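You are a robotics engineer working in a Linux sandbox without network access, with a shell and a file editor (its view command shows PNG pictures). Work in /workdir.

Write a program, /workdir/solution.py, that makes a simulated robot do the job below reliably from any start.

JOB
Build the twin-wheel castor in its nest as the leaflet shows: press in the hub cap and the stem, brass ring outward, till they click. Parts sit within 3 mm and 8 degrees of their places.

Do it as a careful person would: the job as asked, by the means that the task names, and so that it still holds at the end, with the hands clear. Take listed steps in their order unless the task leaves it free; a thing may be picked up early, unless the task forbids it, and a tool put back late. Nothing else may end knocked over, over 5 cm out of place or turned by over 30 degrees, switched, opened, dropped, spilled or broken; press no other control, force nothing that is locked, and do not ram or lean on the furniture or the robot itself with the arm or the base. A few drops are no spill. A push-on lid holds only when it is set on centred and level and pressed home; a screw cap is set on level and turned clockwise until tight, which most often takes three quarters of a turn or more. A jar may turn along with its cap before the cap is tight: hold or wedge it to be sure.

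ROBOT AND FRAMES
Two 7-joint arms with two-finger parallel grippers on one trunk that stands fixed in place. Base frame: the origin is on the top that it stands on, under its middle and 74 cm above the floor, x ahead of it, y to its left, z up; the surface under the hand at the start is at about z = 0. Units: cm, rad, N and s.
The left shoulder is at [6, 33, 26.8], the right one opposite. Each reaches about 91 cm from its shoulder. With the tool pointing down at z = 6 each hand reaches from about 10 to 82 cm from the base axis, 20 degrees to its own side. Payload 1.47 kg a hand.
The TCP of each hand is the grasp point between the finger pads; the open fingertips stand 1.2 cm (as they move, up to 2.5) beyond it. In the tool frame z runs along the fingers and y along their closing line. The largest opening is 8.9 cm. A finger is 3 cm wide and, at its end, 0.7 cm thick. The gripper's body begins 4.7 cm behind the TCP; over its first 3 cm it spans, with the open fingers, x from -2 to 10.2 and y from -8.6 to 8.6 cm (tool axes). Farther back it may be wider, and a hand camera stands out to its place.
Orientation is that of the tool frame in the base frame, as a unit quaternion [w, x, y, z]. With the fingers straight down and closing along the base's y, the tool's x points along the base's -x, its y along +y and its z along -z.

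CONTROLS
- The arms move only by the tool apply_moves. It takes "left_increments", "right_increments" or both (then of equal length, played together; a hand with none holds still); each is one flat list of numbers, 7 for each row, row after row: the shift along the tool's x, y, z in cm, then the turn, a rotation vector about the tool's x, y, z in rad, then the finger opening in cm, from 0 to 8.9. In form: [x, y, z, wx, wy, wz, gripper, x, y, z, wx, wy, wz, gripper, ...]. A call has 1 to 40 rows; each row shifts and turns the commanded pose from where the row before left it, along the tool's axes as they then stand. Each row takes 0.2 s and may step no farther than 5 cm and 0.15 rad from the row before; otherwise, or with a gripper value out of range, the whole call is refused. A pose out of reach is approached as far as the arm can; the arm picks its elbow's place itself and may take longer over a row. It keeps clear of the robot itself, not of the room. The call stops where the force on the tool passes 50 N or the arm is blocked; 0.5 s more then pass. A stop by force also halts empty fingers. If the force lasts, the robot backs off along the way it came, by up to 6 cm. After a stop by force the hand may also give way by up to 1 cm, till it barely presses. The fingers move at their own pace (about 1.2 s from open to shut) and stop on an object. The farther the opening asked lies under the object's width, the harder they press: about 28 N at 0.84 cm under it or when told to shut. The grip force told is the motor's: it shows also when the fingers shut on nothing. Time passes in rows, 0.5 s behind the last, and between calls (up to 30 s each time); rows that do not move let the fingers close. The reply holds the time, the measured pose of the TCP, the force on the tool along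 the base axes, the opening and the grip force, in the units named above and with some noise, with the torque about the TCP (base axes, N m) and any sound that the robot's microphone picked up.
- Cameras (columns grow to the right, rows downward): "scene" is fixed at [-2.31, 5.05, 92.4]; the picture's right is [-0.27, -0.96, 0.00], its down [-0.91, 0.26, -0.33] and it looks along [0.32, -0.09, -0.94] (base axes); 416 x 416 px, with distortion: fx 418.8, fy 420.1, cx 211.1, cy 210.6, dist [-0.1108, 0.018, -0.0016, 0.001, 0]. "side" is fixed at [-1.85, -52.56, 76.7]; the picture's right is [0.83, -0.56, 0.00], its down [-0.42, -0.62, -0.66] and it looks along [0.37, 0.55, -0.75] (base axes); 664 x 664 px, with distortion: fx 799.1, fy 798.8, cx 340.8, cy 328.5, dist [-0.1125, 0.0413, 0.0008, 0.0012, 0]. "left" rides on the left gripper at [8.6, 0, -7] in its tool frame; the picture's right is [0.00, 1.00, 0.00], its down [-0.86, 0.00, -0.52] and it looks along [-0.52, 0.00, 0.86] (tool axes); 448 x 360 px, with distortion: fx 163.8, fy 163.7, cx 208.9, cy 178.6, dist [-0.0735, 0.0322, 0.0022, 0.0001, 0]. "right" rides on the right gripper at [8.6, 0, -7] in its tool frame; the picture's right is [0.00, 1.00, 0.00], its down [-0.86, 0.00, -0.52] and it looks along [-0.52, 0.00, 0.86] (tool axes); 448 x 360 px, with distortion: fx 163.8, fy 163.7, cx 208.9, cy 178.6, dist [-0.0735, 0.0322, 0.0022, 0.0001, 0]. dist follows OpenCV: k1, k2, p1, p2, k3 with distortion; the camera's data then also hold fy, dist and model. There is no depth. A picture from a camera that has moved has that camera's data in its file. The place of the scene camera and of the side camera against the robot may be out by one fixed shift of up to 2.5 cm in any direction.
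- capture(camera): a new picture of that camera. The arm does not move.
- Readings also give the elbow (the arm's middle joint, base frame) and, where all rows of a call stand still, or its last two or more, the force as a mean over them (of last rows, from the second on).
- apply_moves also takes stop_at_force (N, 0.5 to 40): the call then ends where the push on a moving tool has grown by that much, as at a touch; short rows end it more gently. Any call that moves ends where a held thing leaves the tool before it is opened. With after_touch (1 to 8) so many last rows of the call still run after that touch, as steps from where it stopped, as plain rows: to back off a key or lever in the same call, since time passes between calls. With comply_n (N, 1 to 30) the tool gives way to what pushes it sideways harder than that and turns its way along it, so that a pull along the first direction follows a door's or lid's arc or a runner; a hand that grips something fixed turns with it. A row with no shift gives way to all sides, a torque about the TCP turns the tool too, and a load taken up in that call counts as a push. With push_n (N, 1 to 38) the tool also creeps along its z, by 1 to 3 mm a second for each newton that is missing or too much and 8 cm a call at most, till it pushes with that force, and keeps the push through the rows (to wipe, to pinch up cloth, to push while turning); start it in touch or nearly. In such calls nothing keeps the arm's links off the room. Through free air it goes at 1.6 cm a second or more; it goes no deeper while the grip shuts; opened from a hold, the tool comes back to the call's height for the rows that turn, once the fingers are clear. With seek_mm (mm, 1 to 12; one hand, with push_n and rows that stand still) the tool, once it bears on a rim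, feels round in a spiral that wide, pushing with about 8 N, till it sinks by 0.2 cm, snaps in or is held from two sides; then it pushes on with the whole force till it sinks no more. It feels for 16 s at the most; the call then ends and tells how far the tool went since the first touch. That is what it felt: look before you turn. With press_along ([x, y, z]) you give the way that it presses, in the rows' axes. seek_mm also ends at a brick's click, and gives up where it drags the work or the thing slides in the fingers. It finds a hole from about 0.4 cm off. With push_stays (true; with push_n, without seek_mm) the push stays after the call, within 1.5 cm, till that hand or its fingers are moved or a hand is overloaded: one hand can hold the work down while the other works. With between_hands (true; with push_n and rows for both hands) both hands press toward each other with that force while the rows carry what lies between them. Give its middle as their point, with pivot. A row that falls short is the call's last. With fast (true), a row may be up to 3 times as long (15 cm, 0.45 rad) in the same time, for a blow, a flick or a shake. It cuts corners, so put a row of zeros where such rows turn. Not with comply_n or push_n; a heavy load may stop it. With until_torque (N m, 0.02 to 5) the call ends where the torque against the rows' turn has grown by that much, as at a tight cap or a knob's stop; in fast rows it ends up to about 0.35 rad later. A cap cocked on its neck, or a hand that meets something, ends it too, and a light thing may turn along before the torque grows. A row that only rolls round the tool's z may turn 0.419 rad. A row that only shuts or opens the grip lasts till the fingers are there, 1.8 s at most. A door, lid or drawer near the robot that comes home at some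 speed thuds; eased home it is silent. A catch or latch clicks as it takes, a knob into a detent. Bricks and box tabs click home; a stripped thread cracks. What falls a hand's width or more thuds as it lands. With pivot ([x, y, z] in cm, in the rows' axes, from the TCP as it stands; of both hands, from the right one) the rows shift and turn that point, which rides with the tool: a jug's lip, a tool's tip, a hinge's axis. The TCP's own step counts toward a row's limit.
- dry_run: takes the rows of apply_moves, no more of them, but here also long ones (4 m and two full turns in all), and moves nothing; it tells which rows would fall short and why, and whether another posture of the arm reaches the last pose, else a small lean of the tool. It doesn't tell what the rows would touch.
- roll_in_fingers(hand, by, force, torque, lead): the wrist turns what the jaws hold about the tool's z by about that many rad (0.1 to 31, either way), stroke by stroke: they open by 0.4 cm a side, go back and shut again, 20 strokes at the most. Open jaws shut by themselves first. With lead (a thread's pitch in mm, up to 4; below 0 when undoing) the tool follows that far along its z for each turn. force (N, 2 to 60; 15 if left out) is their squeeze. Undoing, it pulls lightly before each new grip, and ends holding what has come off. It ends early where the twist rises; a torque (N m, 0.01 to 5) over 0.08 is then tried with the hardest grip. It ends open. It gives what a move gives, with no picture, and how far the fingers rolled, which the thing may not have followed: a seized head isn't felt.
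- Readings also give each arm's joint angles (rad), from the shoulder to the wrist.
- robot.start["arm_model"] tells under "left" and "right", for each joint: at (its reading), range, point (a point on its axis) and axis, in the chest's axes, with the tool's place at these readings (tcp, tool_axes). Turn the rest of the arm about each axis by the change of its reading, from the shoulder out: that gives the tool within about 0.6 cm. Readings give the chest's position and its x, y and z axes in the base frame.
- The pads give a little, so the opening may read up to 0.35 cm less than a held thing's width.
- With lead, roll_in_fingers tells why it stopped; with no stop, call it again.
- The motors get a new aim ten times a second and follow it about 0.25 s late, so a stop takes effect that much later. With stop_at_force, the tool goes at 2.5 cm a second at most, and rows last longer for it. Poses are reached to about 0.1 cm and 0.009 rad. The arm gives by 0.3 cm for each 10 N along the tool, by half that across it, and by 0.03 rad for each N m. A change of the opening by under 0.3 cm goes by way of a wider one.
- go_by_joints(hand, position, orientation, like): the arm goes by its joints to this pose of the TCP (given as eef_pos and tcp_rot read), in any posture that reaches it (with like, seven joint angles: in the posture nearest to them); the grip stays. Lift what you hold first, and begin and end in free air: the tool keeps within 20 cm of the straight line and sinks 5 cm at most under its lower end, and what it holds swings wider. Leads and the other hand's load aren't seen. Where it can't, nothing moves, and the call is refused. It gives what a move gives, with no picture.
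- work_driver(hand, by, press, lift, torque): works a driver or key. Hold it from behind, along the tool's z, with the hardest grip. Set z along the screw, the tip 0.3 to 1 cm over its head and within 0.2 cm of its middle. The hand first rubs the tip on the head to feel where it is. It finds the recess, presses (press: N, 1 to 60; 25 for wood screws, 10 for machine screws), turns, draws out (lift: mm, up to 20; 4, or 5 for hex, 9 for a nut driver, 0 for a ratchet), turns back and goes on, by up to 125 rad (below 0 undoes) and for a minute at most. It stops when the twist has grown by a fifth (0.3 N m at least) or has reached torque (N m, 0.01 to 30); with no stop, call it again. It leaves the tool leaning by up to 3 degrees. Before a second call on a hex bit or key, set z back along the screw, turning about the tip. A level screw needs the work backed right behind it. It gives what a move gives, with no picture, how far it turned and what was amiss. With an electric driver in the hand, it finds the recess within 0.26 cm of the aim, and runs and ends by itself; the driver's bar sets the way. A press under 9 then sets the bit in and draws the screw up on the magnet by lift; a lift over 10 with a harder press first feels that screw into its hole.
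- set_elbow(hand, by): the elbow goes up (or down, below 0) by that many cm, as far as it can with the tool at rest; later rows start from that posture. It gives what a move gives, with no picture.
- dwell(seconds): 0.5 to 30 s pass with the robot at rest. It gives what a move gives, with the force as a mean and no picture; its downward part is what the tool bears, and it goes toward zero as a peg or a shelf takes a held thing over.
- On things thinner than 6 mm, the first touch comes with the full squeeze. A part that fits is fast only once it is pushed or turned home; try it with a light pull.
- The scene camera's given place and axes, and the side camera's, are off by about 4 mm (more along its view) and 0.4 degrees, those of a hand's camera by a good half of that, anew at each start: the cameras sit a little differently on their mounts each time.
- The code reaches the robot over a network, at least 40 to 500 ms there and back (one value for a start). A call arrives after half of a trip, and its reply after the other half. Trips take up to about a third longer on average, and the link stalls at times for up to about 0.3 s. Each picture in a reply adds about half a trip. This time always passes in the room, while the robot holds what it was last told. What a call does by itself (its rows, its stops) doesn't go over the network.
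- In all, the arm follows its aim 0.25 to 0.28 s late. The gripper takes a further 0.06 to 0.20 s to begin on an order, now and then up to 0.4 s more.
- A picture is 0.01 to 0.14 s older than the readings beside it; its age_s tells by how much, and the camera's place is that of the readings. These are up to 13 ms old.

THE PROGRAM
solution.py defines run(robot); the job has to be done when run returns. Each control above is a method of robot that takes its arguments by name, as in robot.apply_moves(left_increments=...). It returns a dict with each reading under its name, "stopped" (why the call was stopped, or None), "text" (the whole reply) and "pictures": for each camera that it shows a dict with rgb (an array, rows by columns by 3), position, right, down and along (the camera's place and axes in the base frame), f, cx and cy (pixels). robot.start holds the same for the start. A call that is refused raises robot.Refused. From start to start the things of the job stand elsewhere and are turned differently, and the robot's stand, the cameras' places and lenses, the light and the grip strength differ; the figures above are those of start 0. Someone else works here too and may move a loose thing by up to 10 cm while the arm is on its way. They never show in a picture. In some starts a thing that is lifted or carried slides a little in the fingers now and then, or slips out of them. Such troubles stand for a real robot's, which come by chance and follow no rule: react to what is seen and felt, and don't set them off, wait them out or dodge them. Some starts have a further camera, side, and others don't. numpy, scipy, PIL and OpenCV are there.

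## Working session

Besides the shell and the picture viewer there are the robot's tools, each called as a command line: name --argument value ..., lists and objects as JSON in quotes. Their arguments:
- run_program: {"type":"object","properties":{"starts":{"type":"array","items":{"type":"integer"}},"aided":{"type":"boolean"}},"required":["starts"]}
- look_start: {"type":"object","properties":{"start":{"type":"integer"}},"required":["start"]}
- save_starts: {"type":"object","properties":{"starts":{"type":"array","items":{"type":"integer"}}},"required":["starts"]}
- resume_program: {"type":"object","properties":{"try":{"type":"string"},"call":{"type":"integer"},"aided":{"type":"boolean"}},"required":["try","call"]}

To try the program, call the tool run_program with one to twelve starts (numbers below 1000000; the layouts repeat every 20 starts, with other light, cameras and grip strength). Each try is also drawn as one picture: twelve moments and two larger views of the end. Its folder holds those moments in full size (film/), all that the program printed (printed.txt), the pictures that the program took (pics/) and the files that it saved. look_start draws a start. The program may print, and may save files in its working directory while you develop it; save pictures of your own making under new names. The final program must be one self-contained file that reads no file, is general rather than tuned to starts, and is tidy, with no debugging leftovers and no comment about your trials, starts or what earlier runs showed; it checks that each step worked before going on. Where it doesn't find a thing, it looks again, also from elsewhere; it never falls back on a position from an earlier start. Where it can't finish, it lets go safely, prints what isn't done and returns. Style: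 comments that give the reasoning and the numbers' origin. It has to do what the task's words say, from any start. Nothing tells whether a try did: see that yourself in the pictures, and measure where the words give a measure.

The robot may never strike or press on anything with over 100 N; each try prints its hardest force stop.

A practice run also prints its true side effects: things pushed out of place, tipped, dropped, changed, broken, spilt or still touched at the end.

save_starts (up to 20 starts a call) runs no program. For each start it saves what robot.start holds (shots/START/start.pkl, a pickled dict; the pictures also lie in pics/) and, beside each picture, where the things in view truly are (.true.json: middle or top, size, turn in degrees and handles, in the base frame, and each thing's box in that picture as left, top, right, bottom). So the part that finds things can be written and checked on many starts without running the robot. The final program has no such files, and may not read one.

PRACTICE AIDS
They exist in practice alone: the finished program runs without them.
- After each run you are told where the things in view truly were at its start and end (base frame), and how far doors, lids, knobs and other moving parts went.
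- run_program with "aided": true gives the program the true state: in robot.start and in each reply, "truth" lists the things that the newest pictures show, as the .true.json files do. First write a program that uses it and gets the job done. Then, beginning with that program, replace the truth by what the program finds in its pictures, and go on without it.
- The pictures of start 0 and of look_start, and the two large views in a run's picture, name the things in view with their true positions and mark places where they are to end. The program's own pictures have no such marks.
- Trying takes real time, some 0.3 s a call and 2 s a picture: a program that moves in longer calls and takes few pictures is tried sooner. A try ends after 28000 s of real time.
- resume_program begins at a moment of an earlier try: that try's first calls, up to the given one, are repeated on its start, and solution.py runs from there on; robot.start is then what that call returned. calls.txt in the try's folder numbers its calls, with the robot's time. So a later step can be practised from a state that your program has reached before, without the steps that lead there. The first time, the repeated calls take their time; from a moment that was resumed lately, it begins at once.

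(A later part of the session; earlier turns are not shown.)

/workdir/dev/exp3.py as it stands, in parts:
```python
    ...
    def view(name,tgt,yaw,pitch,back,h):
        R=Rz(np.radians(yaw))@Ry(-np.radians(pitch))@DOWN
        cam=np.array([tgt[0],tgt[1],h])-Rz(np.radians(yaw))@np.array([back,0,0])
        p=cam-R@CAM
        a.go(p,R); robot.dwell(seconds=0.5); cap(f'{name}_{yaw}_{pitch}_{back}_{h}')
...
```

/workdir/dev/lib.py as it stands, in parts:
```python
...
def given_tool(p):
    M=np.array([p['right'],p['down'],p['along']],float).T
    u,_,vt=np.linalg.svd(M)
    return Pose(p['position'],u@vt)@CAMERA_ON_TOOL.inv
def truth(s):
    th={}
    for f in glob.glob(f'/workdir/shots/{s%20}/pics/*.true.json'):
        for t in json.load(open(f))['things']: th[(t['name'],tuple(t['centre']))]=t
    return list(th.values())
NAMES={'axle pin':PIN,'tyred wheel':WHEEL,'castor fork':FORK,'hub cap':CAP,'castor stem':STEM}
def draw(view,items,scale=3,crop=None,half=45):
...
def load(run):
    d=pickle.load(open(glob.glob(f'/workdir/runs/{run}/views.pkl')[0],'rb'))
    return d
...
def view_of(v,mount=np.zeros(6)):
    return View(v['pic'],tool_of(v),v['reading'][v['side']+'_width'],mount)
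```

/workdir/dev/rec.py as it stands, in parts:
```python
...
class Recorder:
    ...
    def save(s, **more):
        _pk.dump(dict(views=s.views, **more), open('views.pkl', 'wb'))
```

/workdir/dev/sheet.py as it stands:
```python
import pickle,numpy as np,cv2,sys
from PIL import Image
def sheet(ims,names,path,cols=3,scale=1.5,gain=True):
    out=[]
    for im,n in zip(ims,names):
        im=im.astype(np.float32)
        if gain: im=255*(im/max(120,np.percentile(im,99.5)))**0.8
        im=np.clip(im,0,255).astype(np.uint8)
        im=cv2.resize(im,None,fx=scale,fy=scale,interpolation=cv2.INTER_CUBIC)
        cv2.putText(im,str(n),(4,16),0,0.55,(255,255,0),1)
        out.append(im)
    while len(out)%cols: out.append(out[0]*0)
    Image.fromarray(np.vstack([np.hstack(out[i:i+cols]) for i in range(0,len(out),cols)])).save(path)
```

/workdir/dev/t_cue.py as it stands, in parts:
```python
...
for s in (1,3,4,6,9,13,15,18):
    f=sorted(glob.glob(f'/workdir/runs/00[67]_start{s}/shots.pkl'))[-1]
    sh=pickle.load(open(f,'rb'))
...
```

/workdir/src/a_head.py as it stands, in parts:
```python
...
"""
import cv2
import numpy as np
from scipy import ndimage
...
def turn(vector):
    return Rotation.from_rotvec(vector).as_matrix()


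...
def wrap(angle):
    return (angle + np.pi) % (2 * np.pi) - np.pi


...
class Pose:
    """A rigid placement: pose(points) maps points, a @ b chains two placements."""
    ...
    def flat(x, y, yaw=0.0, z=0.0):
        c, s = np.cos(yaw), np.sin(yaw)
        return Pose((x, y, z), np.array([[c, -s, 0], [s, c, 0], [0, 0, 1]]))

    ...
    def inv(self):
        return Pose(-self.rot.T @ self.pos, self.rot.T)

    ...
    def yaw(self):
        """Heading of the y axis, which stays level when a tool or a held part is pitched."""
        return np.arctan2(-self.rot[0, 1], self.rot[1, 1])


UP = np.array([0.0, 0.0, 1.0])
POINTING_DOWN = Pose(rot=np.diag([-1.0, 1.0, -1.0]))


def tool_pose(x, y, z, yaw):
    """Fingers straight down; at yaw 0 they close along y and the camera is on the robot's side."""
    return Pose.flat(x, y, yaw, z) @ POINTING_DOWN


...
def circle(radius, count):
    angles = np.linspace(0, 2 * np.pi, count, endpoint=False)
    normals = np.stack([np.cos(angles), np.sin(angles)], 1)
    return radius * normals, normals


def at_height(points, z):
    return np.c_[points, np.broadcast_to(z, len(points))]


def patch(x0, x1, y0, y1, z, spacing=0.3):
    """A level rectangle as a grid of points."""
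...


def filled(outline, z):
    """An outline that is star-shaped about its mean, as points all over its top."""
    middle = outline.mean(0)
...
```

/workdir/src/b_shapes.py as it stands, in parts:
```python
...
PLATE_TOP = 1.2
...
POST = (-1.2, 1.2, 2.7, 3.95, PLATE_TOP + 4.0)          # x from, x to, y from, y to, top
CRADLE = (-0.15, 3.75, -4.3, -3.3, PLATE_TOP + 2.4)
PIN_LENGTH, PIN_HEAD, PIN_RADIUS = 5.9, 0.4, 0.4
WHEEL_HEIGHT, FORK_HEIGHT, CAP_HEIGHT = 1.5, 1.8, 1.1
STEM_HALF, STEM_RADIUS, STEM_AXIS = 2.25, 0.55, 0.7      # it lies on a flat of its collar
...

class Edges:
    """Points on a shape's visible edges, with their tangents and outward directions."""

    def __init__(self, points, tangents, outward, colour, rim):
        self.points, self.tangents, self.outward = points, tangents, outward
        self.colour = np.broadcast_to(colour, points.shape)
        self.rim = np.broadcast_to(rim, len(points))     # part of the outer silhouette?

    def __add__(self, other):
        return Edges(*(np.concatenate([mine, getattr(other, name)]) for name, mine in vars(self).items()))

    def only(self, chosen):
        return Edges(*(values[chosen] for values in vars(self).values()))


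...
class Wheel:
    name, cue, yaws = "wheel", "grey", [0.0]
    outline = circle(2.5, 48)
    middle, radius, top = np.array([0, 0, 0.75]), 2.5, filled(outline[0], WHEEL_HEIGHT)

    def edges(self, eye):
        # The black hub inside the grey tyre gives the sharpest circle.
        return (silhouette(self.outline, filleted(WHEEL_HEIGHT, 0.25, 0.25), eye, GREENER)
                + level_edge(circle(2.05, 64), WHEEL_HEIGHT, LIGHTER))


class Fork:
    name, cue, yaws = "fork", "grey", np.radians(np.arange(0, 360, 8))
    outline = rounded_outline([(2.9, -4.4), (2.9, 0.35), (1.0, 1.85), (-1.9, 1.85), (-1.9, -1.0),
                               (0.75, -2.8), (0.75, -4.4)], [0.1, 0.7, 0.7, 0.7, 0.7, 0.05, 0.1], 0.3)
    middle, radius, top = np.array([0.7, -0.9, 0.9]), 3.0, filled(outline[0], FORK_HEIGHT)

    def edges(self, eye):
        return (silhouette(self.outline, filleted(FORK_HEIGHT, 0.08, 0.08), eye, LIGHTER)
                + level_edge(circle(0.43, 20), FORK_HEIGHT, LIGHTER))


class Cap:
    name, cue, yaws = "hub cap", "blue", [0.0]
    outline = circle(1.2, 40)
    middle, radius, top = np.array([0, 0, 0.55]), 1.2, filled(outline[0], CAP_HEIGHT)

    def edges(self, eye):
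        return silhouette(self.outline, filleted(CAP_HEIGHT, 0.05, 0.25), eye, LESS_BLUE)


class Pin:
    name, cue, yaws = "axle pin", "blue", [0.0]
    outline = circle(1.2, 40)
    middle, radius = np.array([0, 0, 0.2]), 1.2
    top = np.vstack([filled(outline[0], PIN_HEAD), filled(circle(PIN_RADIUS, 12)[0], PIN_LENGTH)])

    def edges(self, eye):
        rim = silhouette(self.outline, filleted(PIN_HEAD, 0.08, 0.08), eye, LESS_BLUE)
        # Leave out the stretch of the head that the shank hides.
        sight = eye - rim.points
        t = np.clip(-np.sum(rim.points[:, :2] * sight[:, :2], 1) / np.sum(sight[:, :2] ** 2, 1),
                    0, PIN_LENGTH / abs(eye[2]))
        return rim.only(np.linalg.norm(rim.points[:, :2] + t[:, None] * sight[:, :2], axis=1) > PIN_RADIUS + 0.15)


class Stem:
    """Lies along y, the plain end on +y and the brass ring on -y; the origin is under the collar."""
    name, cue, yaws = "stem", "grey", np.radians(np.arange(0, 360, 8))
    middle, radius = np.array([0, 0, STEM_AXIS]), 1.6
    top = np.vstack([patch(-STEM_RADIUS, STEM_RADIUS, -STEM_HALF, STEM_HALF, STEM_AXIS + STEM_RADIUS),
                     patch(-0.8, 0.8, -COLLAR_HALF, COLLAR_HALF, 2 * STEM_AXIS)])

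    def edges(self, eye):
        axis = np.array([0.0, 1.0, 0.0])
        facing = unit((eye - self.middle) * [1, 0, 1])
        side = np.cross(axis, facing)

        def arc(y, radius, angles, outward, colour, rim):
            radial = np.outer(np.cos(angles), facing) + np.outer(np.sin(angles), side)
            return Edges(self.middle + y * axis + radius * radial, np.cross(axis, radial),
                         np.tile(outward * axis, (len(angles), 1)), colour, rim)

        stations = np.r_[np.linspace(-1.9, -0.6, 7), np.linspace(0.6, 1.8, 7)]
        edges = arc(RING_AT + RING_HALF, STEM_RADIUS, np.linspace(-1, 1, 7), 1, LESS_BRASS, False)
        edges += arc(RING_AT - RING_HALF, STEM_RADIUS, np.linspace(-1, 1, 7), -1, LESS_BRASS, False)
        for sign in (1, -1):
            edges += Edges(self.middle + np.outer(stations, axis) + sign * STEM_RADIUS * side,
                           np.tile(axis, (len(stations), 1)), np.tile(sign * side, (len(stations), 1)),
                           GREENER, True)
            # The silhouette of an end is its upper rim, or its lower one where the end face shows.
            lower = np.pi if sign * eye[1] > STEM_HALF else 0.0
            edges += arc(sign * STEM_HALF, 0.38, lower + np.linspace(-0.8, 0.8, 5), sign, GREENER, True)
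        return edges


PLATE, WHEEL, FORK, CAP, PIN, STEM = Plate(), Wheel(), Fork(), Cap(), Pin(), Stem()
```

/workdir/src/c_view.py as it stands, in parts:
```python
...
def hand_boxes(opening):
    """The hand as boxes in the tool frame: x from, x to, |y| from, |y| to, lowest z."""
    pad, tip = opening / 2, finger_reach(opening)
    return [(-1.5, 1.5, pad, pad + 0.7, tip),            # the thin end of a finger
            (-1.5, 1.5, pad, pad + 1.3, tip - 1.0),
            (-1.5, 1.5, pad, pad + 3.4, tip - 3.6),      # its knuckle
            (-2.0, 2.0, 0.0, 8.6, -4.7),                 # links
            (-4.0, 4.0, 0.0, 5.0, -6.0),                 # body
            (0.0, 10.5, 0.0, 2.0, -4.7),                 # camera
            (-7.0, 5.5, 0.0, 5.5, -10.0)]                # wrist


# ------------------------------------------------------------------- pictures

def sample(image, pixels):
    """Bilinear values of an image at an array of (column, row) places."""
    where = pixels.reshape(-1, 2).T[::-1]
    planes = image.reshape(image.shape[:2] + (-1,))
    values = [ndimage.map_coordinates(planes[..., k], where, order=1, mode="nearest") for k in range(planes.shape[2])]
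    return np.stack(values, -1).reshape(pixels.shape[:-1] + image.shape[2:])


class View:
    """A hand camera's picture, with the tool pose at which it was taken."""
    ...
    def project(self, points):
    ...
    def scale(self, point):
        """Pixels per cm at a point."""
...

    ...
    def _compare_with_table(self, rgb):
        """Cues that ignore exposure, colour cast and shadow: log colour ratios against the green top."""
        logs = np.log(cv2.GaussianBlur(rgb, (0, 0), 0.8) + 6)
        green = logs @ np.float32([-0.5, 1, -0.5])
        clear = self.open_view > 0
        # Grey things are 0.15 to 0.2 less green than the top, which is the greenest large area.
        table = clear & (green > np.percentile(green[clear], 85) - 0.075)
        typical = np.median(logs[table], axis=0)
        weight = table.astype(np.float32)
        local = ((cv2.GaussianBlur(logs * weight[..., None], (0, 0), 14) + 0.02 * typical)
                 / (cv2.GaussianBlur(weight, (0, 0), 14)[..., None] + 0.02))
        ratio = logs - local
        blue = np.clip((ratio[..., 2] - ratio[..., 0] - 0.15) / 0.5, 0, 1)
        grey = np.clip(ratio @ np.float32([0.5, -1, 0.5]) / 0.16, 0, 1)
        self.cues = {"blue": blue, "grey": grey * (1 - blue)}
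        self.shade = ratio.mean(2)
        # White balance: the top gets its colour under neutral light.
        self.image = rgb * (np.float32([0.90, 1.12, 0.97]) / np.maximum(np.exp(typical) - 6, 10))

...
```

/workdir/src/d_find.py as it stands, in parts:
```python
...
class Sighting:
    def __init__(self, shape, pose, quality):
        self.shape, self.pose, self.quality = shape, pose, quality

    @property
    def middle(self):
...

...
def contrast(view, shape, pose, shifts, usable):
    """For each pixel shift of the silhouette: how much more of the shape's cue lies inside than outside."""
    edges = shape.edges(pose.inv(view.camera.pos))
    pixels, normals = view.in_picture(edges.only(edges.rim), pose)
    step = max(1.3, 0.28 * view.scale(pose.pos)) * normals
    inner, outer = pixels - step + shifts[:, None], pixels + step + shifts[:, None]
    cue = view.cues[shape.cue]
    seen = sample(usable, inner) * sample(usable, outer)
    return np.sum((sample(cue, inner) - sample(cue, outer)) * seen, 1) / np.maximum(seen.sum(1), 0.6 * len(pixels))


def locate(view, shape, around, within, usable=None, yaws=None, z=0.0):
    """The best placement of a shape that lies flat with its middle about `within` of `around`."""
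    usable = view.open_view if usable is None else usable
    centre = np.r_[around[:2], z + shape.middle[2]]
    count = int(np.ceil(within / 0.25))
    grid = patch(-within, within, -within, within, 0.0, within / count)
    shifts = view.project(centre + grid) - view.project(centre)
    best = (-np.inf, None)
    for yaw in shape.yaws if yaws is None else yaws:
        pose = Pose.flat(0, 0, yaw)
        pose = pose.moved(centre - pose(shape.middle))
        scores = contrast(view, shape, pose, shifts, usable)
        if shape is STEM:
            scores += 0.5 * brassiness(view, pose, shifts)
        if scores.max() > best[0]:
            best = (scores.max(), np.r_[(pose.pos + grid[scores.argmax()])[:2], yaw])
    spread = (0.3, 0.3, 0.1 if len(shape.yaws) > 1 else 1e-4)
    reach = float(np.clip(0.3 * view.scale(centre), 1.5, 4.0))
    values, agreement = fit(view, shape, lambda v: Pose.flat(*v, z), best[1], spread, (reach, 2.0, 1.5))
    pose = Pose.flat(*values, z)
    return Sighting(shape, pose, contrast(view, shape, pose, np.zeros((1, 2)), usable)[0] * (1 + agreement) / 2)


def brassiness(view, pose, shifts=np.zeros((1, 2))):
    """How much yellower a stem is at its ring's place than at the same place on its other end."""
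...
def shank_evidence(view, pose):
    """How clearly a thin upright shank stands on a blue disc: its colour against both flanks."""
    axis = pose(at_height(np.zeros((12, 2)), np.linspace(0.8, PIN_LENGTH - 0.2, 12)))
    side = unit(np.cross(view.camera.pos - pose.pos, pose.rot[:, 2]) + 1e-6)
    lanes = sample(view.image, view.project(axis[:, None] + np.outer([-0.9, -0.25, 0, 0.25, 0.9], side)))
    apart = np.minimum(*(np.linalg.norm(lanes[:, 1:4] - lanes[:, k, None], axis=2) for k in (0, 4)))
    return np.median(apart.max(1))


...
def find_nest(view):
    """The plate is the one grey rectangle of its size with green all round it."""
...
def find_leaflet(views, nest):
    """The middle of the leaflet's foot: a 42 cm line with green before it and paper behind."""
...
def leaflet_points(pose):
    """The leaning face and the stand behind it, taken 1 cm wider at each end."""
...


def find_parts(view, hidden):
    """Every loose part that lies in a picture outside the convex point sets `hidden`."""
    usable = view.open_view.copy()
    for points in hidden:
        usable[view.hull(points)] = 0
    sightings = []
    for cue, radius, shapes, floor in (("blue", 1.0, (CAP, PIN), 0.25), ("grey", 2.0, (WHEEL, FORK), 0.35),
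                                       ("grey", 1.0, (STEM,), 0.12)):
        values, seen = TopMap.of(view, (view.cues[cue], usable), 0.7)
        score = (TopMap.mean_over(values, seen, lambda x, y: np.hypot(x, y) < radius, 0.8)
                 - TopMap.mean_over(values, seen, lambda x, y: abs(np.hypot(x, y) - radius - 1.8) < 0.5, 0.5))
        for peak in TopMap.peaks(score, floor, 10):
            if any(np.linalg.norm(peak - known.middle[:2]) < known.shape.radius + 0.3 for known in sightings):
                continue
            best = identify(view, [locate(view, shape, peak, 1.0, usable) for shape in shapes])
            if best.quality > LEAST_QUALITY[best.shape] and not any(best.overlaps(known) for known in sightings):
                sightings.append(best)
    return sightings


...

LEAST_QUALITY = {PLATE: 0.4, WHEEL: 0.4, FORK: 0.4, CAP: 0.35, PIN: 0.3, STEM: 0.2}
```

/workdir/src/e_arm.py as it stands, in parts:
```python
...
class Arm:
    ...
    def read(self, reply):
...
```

View /workdir/v/a.png

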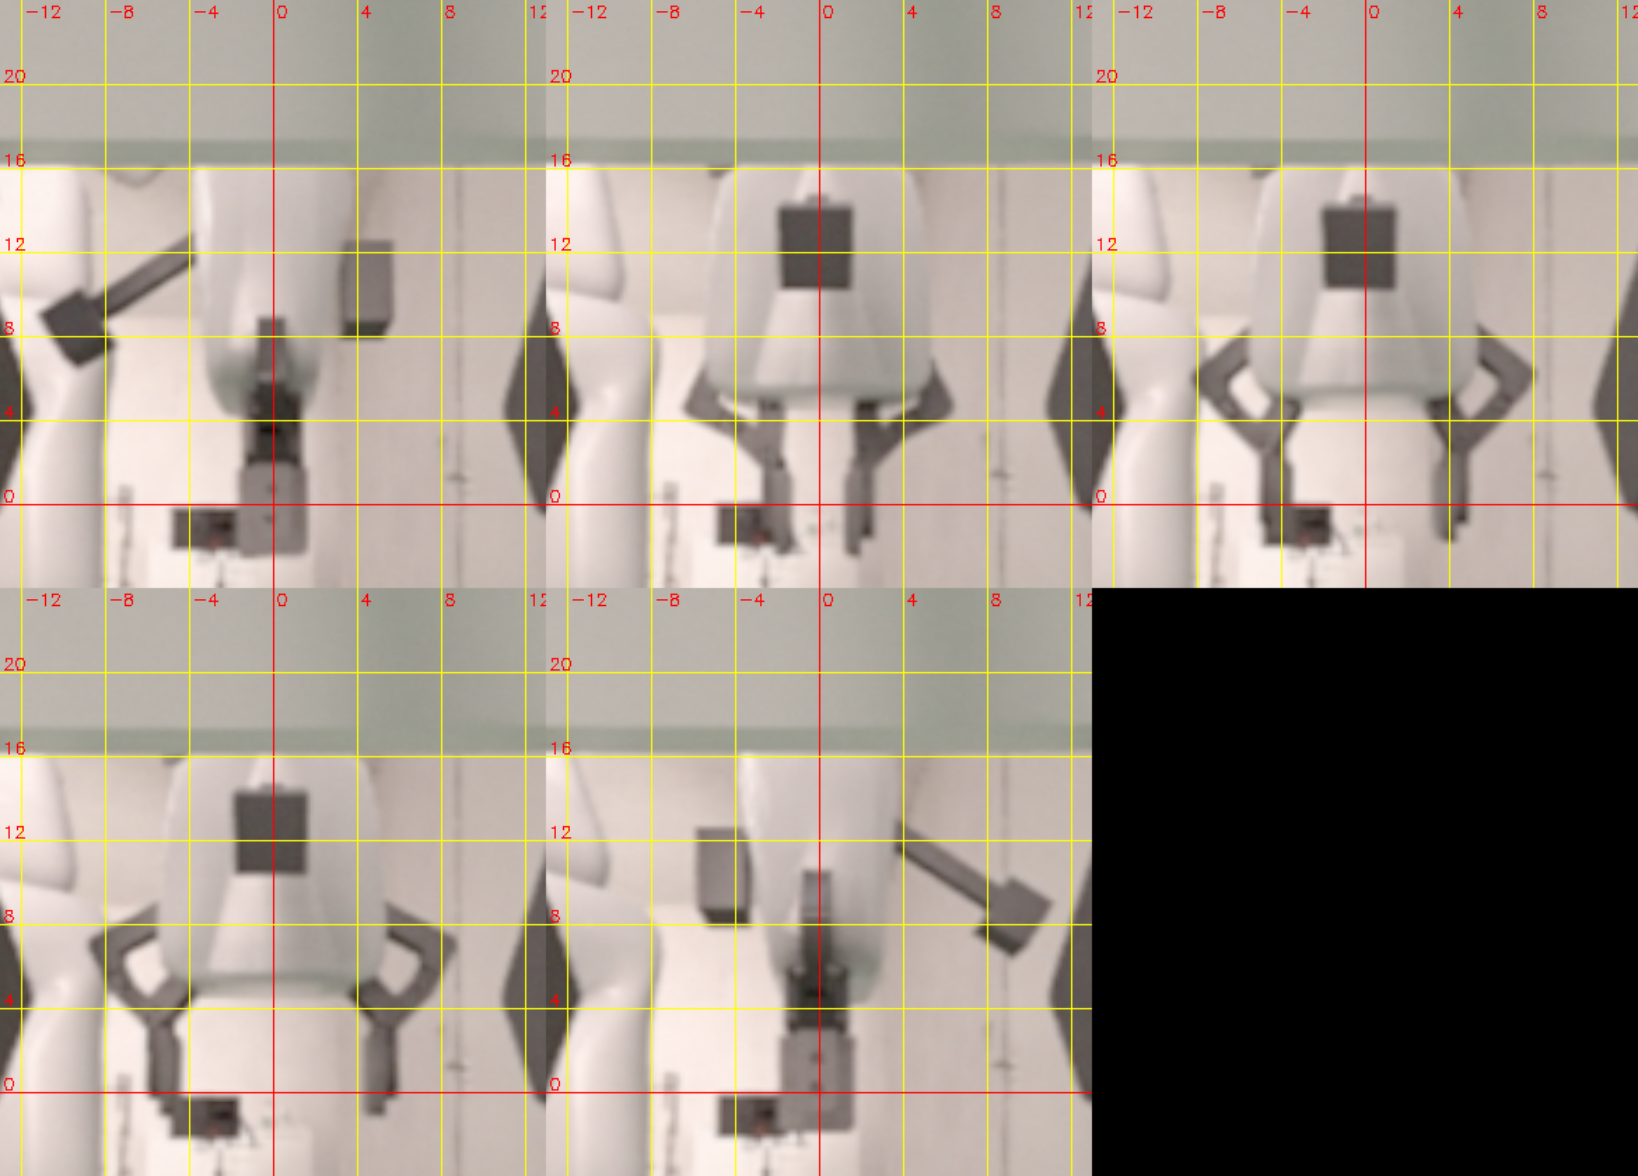

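```bash
cd /workdir; python3 - <<'E'
p='src/a_head.py'; s=open(p).read()
s=s.replace('''        return np.arctan2(-self.rot[0, 1], self.rot[1, 1])

''','''        return np.arctan2(-self.rot[0, 1], self.rot[1, 1])

    @property
    def lean(self):
        """Of a tool pose: how far it is pitched from pointing down, positive with the camera raised."""
        return np.arctan2(self.rot[2, 0], -self.rot[2, 2])

''')
s=s.replace('''def tool_pose(x, y, z, yaw):
    """Fingers straight down; at yaw 0 they close along y and the camera is on the robot's side."""
    return Pose.flat(x, y, yaw, z) @ POINTING_DOWN''','''def tool_pose(x, y, z, yaw, lean=0.0):
    """Fingers down; at yaw 0 they close along y and the camera is on the robot's side."""
    return Pose.flat(x, y, yaw, z) @ POINTING_DOWN @ Pose(rot=turn([0, lean, 0]))''')
s+='''

def column(x, y, radius, top):
    """An upright cylinder as rings of points."""
    return np.vstack([at_height(circle(radius, 40)[0] + [x, y], z) for z in (0.0, top)])
'''
open(p,'w').write(s)

p='src/c_view.py'; s=open(p).read()
i=s.index('    return [(-1.5, 1.5, pad, pad + 0.7'); j=s.index('\n\n\n# ------------------------------------------------------------------- pictures')
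s=s[:i]+'''    return [(-1.5, 1.5, pad, pad + 0.7, tip),            # the thin end of a finger
            (-1.5, 1.5, pad, pad + 1.4, tip - 0.8),      # the rest of it
            (-1.5, 1.5, pad, pad + 3.2, tip - 4.2),      # its knuckle
            (-1.0, 1.0, pad, pad + 5.2, tip - 5.8),      # its link
            (-2.7, 2.7, 0.0, 5.4, -4.5),                 # body
            (-3.9, 3.9, 0.0, 5.4, -7.5),
            (-5.8, 0.0, 0.0, 1.6, -7.9),                 # box on its back
            (3.0, 11.0, 0.0, 1.7, -6.3),                 # camera
            (-6.0, 6.0, 0.0, 6.0, -16.0)]                # wrist


def clearance(tool, opening, points):
    """Least distance from the hand to points on the tops of things; each box reaches up without end."""
    x, y, z = tool.inv(points).T[:, :, None]
    x0, x1, y0, y1, lowest = np.array(hand_boxes(opening)).T
    gaps = np.stack([np.maximum(x0 - x, x - x1), np.maximum(y0 - abs(y), abs(y) - y1), z - lowest])
    return np.min(np.linalg.norm(np.maximum(gaps, 0), axis=0) + np.minimum(gaps.max(0), 0))'''+s[j:]
open(p,'w').write(s)

p='src/b_shapes.py'; s=open(p).read()
s=s.replace('''    middle, radius, top = np.array([0, 0, 0.75]), 2.5, filled(outline[0], WHEEL_HEIGHT)
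''','''    middle, radius, top = np.array([0, 0, 0.75]), 2.5, filled(outline[0], WHEEL_HEIGHT)
    grips = [Grip((0, 0), 0.3, 5.0, None)]
''')
s=s.replace('''filled(outline[0], FORK_HEIGHT)

''','''filled(outline[0], FORK_HEIGHT)
    grips = [Grip((0.5, -0.3), 0.3, 4.8, np.pi / 2)]     # across its two parallel sides

''')
s=s.replace('''filled(outline[0], CAP_HEIGHT)
''','''filled(outline[0], CAP_HEIGHT)
    grips = [Grip((0, 0), 0.25, 2.4, None)]
''')
s=s.replace('''filled(circle(PIN_RADIUS, 12)[0], PIN_LENGTH)])
''','''filled(circle(PIN_RADIUS, 12)[0], PIN_LENGTH)])
    grips = [Grip((0, 0), 3.4, 0.8, None)]               # the upper 2.5 cm of the shank
''')
s=s.replace('''2 * STEM_AXIS)])
''','''2 * STEM_AXIS)])
    grips = [Grip((0, -1.9), 0.2, 1.1, np.pi / 2)]       # the ring end, the pads' edges just behind the collar
''')
s=s.replace('''class Edges:''','''# Where the fingers take a part: the place between them, the height of their tips, the
# part's width there and the tool's heading (or its opposite; None for a round part).
Grip = namedtuple("Grip", "at tips width heading")


class Edges:''',1)
open(p,'w').write(s)
p='src/a_head.py'; s=open(p).read()
s=s.replace("import cv2\n","from collections import namedtuple\n\nimport cv2\n",1)
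open(p,'w').write(s)

p='src/d_find.py'; s=open(p).read()
s=s.replace('''    def __init__(self, shape, pose, quality):
        self.shape, self.pose, self.quality = shape, pose, quality
''','''    """A shape's placement, how well it fitted, and the pixels per cm at which it was seen."""

    def __init__(self, shape, pose, quality, scale):
        self.shape, self.pose, self.quality, self.scale = shape, pose, quality, scale
''')
s=s.replace("max(1.3, 0.28 * view.scale(pose.pos))","max(2.0, 0.3 * view.scale(pose.pos))")
s=s.replace('''    return Sighting(shape, pose, contrast(view, shape, pose, np.zeros((1, 2)), usable)[0] * (1 + agreement) / 2)''',
'''    quality = contrast(view, shape, pose, np.zeros((1, 2)), usable)[0] * (1 + agreement) / 2
    if shape is STEM:
        quality += brassiness(view, pose)[0]
    return Sighting(shape, pose, quality, view.scale(centre))''')
open(p,'w').write(s)
E
python3 - <<'E'
import sys; sys.path.insert(0,'/workdir/dev')
from lib import *
t=tool_pose(0,0,0,0,0.3); print(t.lean, t([8.6,0,-7]), tool_pose(0,0,0,0)([8.6,0,-7]), t.yaw)
E
cd dev; cat > t_survey.py <<'E'
from lib import *
from multiprocessing import Pool
def one(s):
    f=sorted(glob.glob(f'/workdir/runs/00[67]_start{s}/shots.pkl'))[-1]
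    sh=pickle.load(open(f,'rb'))
    views=[View(p,given_tool(p),8.9,np.zeros(6)) for _,p,_ in sh]
    nests=[find_nest(v) for v in views]
    nest=max([n for n in nests if n],key=lambda n:n.quality)
    leaf=find_leaflet(views,nest.pose)
    T=[t for t in truth(s) if t['name'] in NAMES]
    out=[('nest',n.quality,s) for n in nests]; used=set()
    for v in views:
        hid=[nest.pose(np.vstack([at_height(PLATE.outline[0],z) for z in (0,PLATE_TOP)])),nest.pose(np.vstack([patch(*POST),patch(*POST[:4],1)])),nest.pose(np.vstack([patch(*CRADLE),patch(*CRADLE[:4],1)])),column(6,33,7,25),column(6,-33,7,25),column(0,0,6,10)]
        if leaf is not None: hid.append(leaflet_points(leaf))
        for g in find_parts(v,hid):
            d,i=min((np.linalg.norm(g.middle[:2]-t['centre'][:2]),i) for i,t in enumerate(T))
            true=NAMES[T[i]['name']] if d<1.5 else None
            if true is g.shape: used.add(i)
            out.append((g.shape.name+' as '+(true.name if true else 'nothing'),g.quality,s))
            if true is not g.shape: print(s,g.shape.name,'is',true and true.name,g.middle[:2].round(),round(g.quality,2),round(g.scale,1))
            if true in(PIN,CAP): out.append(('shank '+true.name,shank_evidence(v,g.pose),s))
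            if true is g.shape and true in (STEM,FORK):
                e=abs(np.degrees(wrap(g.pose.yaw-np.radians(T[i]['yaw']-(90 if true is FORK else 0)))))
                out.append(('yaw '+true.name,e,s))
    for i,t in enumerate(T):
        if i not in used: print(s,'MISSED',t['name'],t['centre'])
    return out
if __name__=='__main__':
    res=sum(Pool(2).map(one,range(20)),[])
    for k in sorted({r[0] for r in res}):
        q=np.array([r[1] for r in res if r[0]==k]); print(k,len(q),np.percentile(q,[0,10,50,90,100]).round(2))
E
OMP_NUM_THREADS=1 python3 t_survey.py
```

```text
0.30000000000000004 [-6.14725236  0.          9.2288292 ] [-8.6  0.   7. ] -0.0
1 axle pin is hub cap [32. 21.] 0.92 4.4
1 stem is None [35. 38.] 0.26 4.2
1 stem is None [65. -8.] 0.21 3.0
1 stem is None [61. -8.] 0.23 3.1
1 stem is None [ 17. -53.] 0.23 5.6
2 stem is None [57. 11.] 0.29 3.3
2 stem is None [47. 12.] 0.22 3.6
2 axle pin is hub cap [ 21. -13.] 0.81 5.1
2 stem is None [15. 21.] 0.25 5.7
2 stem is None [26.  3.] 0.27 4.7
2 stem is None [41. 13.] 0.29 3.9
2 stem is None [18.  4.] 0.59 5.3
2 stem is None [44. 16.] 0.22 3.8
9 stem is None [31. 24.] 0.25 4.5
9 stem is None [28. 25.] 0.22 4.7
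10 stem is None [31. 18.] 0.3 4.4
11 axle pin is hub cap [ 19. -10.] 0.82 5.3
15 stem is None [58. 11.] 0.23 3.3
15 axle pin is hub cap [23. -6.] 0.8 5.0
15 stem is None [26. 19.] 0.22 4.7
16 axle pin is hub cap [24. -8.] 0.78 4.9
16 stem is None [40. 24.] 0.21 4.0
16 stem is None [38. 27.] 0.29 4.1
17 stem is None [25. -9.] 0.21 4.8
3 stem is None [41. 22.] 0.29 3.9
3 stem is None [40. 25.] 0.32 4.0
3 stem is None [63. -9.] 0.34 3.0
4 axle pin is hub cap [ 22. -24.] 0.86 5.0
4 MISSED hub cap [22.1, -24.2, 0.6]
5 stem is None [46. 27.] 0.25 3.7
5 stem is None [46. 21.] 0.21 3.7
5 stem is None [36. 22.] 0.21 4.2
5 stem is None [35. 25.] 0.25 4.2
6 axle pin is hub cap [37.  5.] 0.79 4.1
6 stem is None [27. 32.] 0.22 4.7
7 axle pin is hub cap [12. 12.] 0.76 6.1
7 stem is None [52. 18.] 0.21 3.5
8 stem is None [64. 17.] 0.39 3.1
8 stem is None [38. 22.] 0.3 4.0
8 stem is None [36. 24.] 0.28 4.2
12 axle pin is hub cap [ 27. -14.] 0.82 4.7
12 stem is None [38. 27.] 0.25 4.1
12 stem is None [35. 29.] 0.23 4.2
13 stem is None [21. 43.] 0.25 5.2
13 stem is None [17. 43.] 0.22 5.5
13 MISSED castor fork [18.8, 41.3, 0.9]
14 axle pin is hub cap [26.  7.] 0.83 4.8
14 axle pin is hub cap [26.  8.] 0.83 4.8
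14 stem is None [38. 32.] 0.29 4.1
14 stem is None [35. 33.] 0.27 4.3
14 stem is None [62. -7.] 0.38 3.1
14 stem is None [ 52. -35.] 0.26 3.4
14 MISSED hub cap [25.8, 7.2, 0.6]
18 axle pin is hub cap [ 16. -13.] 0.92 5.5
19 axle pin is hub cap [13. 18.] 0.82 5.9
19 stem is None [31. 24.] 0.23 4.4
19 stem is None [27. 25.] 0.28 4.7
axle pin as axle pin 39 [0.42 0.5  0.65 0.8  0.86]
axle pin as hub cap 13 [0.76 0.78 0.82 0.91 0.92]
fork as fork 24 [0.4  0.43 0.52 0.58 0.62]
hub cap as hub cap 25 [0.46 0.59 0.67 0.79 0.84]
nest 40 [0.41 0.47 0.54 0.64 0.67]
shank axle pin 39 [0.16 0.25 0.41 0.71 1.03]
shank hub cap 38 [0.01 0.03 0.08 0.18 0.23]
stem as nothing 41 [0.21 0.21 0.25 0.32 0.59]
stem as stem 39 [0.37 0.46 0.57 0.68 0.77]
wheel as wheel 75 [0.4  0.49 0.6  0.69 0.74]
yaw fork 24 [ 2.19  3.26  5.12 12.26 13.86]
yaw stem 39 [ 0.07  0.52  1.42  6.64 19.79]
```

```bash
cd /workdir/dev; cat > t_f.py <<'E'
from lib import *
ims=[]
for s in (3,5,8,13):
    f=sorted(glob.glob(f'/workdir/runs/00[67]_start{s}/shots.pkl'))[-1]
    sh=pickle.load(open(f,'rb'))
    t=[t for t in truth(s) if 'fork' in t['name']][0]
    for _,p,_ in sh[:1 if s!=3 else 2]:
        v=View(p,given_tool(p),8.9,np.zeros(6))
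        g=locate(v,FORK,np.array(t['centre']),1.0); print(s,g.quality,contrast(v,FORK,g.pose,np.zeros((1,2)),v.open_view),g.middle.round(2),t['centre'])
        ims.append(draw(v,[(FORK,g.pose)],6,g.middle,30))
d=load('009_start0'); m={'left':np.array([ 0.1971,0.0174,0.0131,-0.0034,-0.0019,-0.0005])}
for r in [v for v in d['views'] if v['tag']=='fork'][:3]:
    v=view_of(r,m['left']); g=locate(v,FORK,np.array([32.5,16.7]),1.0); print(g.quality,contrast(v,FORK,g.pose,np.zeros((1,2)),v.open_view))
    ims.append(cv2.resize(draw(v,[(FORK,g.pose)],4,g.middle,65),(360,360),interpolation=cv2.INTER_AREA))
Image.fromarray(np.vstack([np.hstack(ims[:4]),np.hstack(ims[4:8])])).save('/workdir/v/a.png')
E
python3 t_f.py
```

```text
3 0.5052229574038869 [0.54062074] [38.85 22.33  0.9 ] [38.7, 22.2, 0.9]
3 0.40855279192328453 [0.41598102] [39.55 22.64  0.9 ] [38.7, 22.2, 0.9]
5 0.5221494578179858 [0.5348848] [34.53 21.09  0.9 ] [34.5, 21.0, 0.9]
8 0.5639947801828384 [0.595919] [36.75 22.2   0.9 ] [36.6, 21.6, 0.9]
13 0.3738358403955187 [0.3783399] [18.56 41.75  0.9 ] [18.8, 41.3, 0.9]
0.6262098816888673 [0.6616557]
0.5424405535062155 [0.6241782]
0.5409138202667236 [0.5875443]
```

View /workdir/v/a.png

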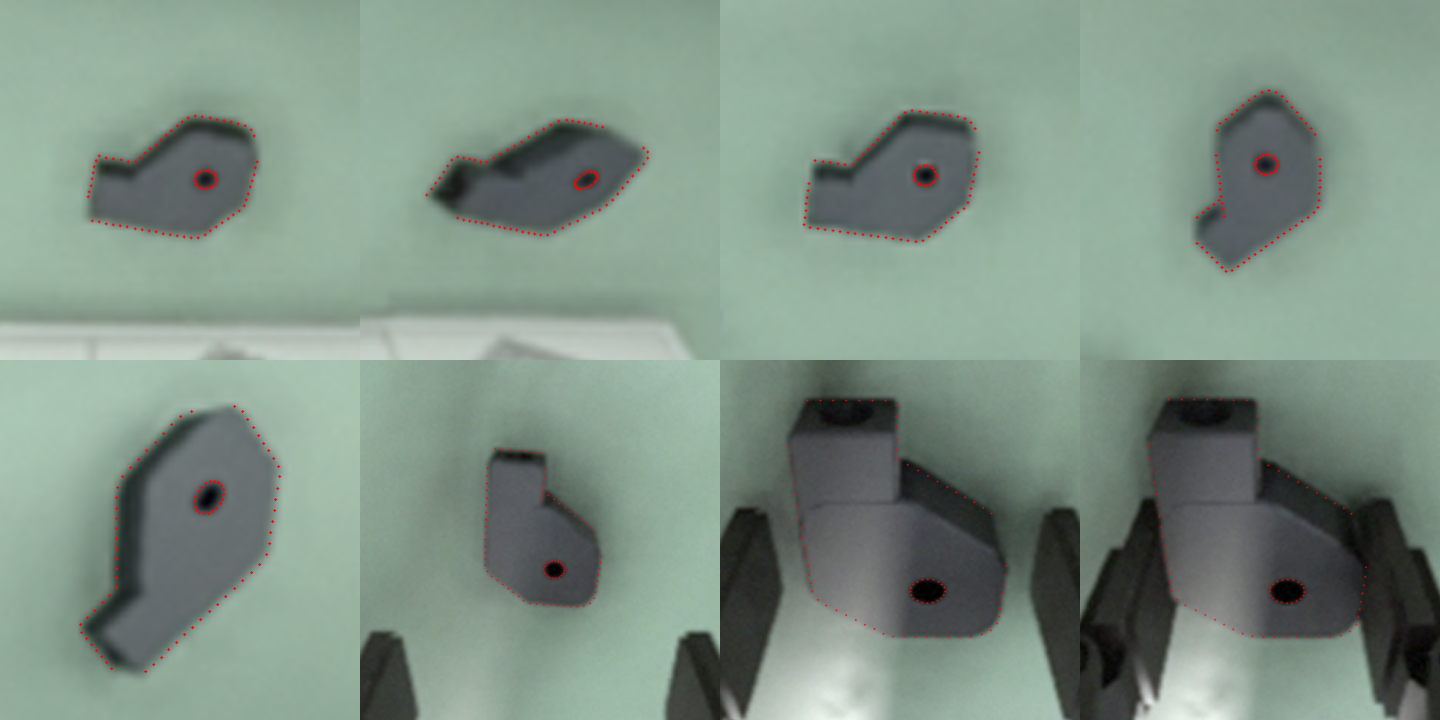

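```bash
cd /workdir; python3 - <<'E'
p='src/c_view.py'; s=open(p).read()
s=s.replace('''        self.cues = {"blue": blue, "grey": grey * (1 - blue)}
        self.shade = ratio.mean(2)
''','''        # The walls of black parts mirror the green, but are darker than any shadow.
        dark = np.maximum(grey, np.clip((-ratio.mean(2) - 0.4) / 0.4, 0, 1))
        self.cues = {"blue": blue, "grey": grey * (1 - blue), "dark": dark * (1 - blue)}
''')
open(p,'w').write(s)
p='src/b_shapes.py'; s=open(p).read()
s=s.replace('"wheel", "grey"','"wheel", "dark"').replace('"fork", "grey"','"fork", "dark"')
open(p,'w').write(s)
p='src/d_find.py'; s=open(p).read()
s=s.replace('("grey", 2.0, (WHEEL, FORK), 0.35)','("dark", 2.0, (WHEEL, FORK), 0.35)')
s=s.replace('''    lanes = sample(view.image, view.project(axis[:, None] + np.outer([-0.9, -0.25, 0, 0.25, 0.9], side)))
    apart = np.minimum(*(np.linalg.norm(lanes[:, 1:4] - lanes[:, k, None], axis=2) for k in (0, 4)))
    return np.median(apart.max(1))''','''    pixels = view.project(axis[:, None] + np.outer([-0.9, -0.2, 0, 0.2, 0.9], side))
    lanes = sample(view.image, pixels)
    apart = np.minimum(*(np.linalg.norm(lanes[:, 1:4] - lanes[:, k, None], axis=2) for k in (0, 4)))
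    return np.mean(apart.max(1) * (1 - sample(view.cues["blue"], pixels[:, 2])))''')
s=s.replace("np.linspace(0.8, PIN_LENGTH - 0.2, 12)","np.linspace(2.0, PIN_LENGTH, 12)")
s=s.replace("STEM: 0.2}","STEM: 0.3}")
open(p,'w').write(s)
E
cd dev; OMP_NUM_THREADS=1 python3 t_survey.py
```

```text
2 stem is None [18.  4.] 0.59 5.3
3 stem is None [63. -9.] 0.34 3.0
6 axle pin is hub cap [37.  5.] 0.79 4.1
8 stem is None [64. 17.] 0.39 3.1
14 axle pin is hub cap [26.  8.] 0.83 4.8
14 stem is None [62. -7.] 0.38 3.1
axle pin as axle pin 39 [0.42 0.5  0.65 0.8  0.86]
axle pin as hub cap 2 [0.79 0.79 0.81 0.82 0.83]
fork as fork 38 [0.45 0.59 0.72 0.81 0.85]
hub cap as hub cap 36 [0.46 0.6  0.68 0.8  0.92]
nest 40 [0.41 0.47 0.54 0.64 0.67]
shank axle pin 39 [0.18 0.28 0.44 0.78 1.11]
shank hub cap 38 [0.   0.03 0.05 0.07 0.18]
stem as nothing 4 [0.34 0.35 0.39 0.53 0.59]
stem as stem 39 [0.37 0.46 0.57 0.68 0.77]
wheel as wheel 77 [0.47 0.55 0.66 0.73 0.83]
yaw fork 38 [ 2.11  2.93  5.09 13.36 13.82]
yaw stem 39 [ 0.07  0.52  1.42  6.64 19.79]
```

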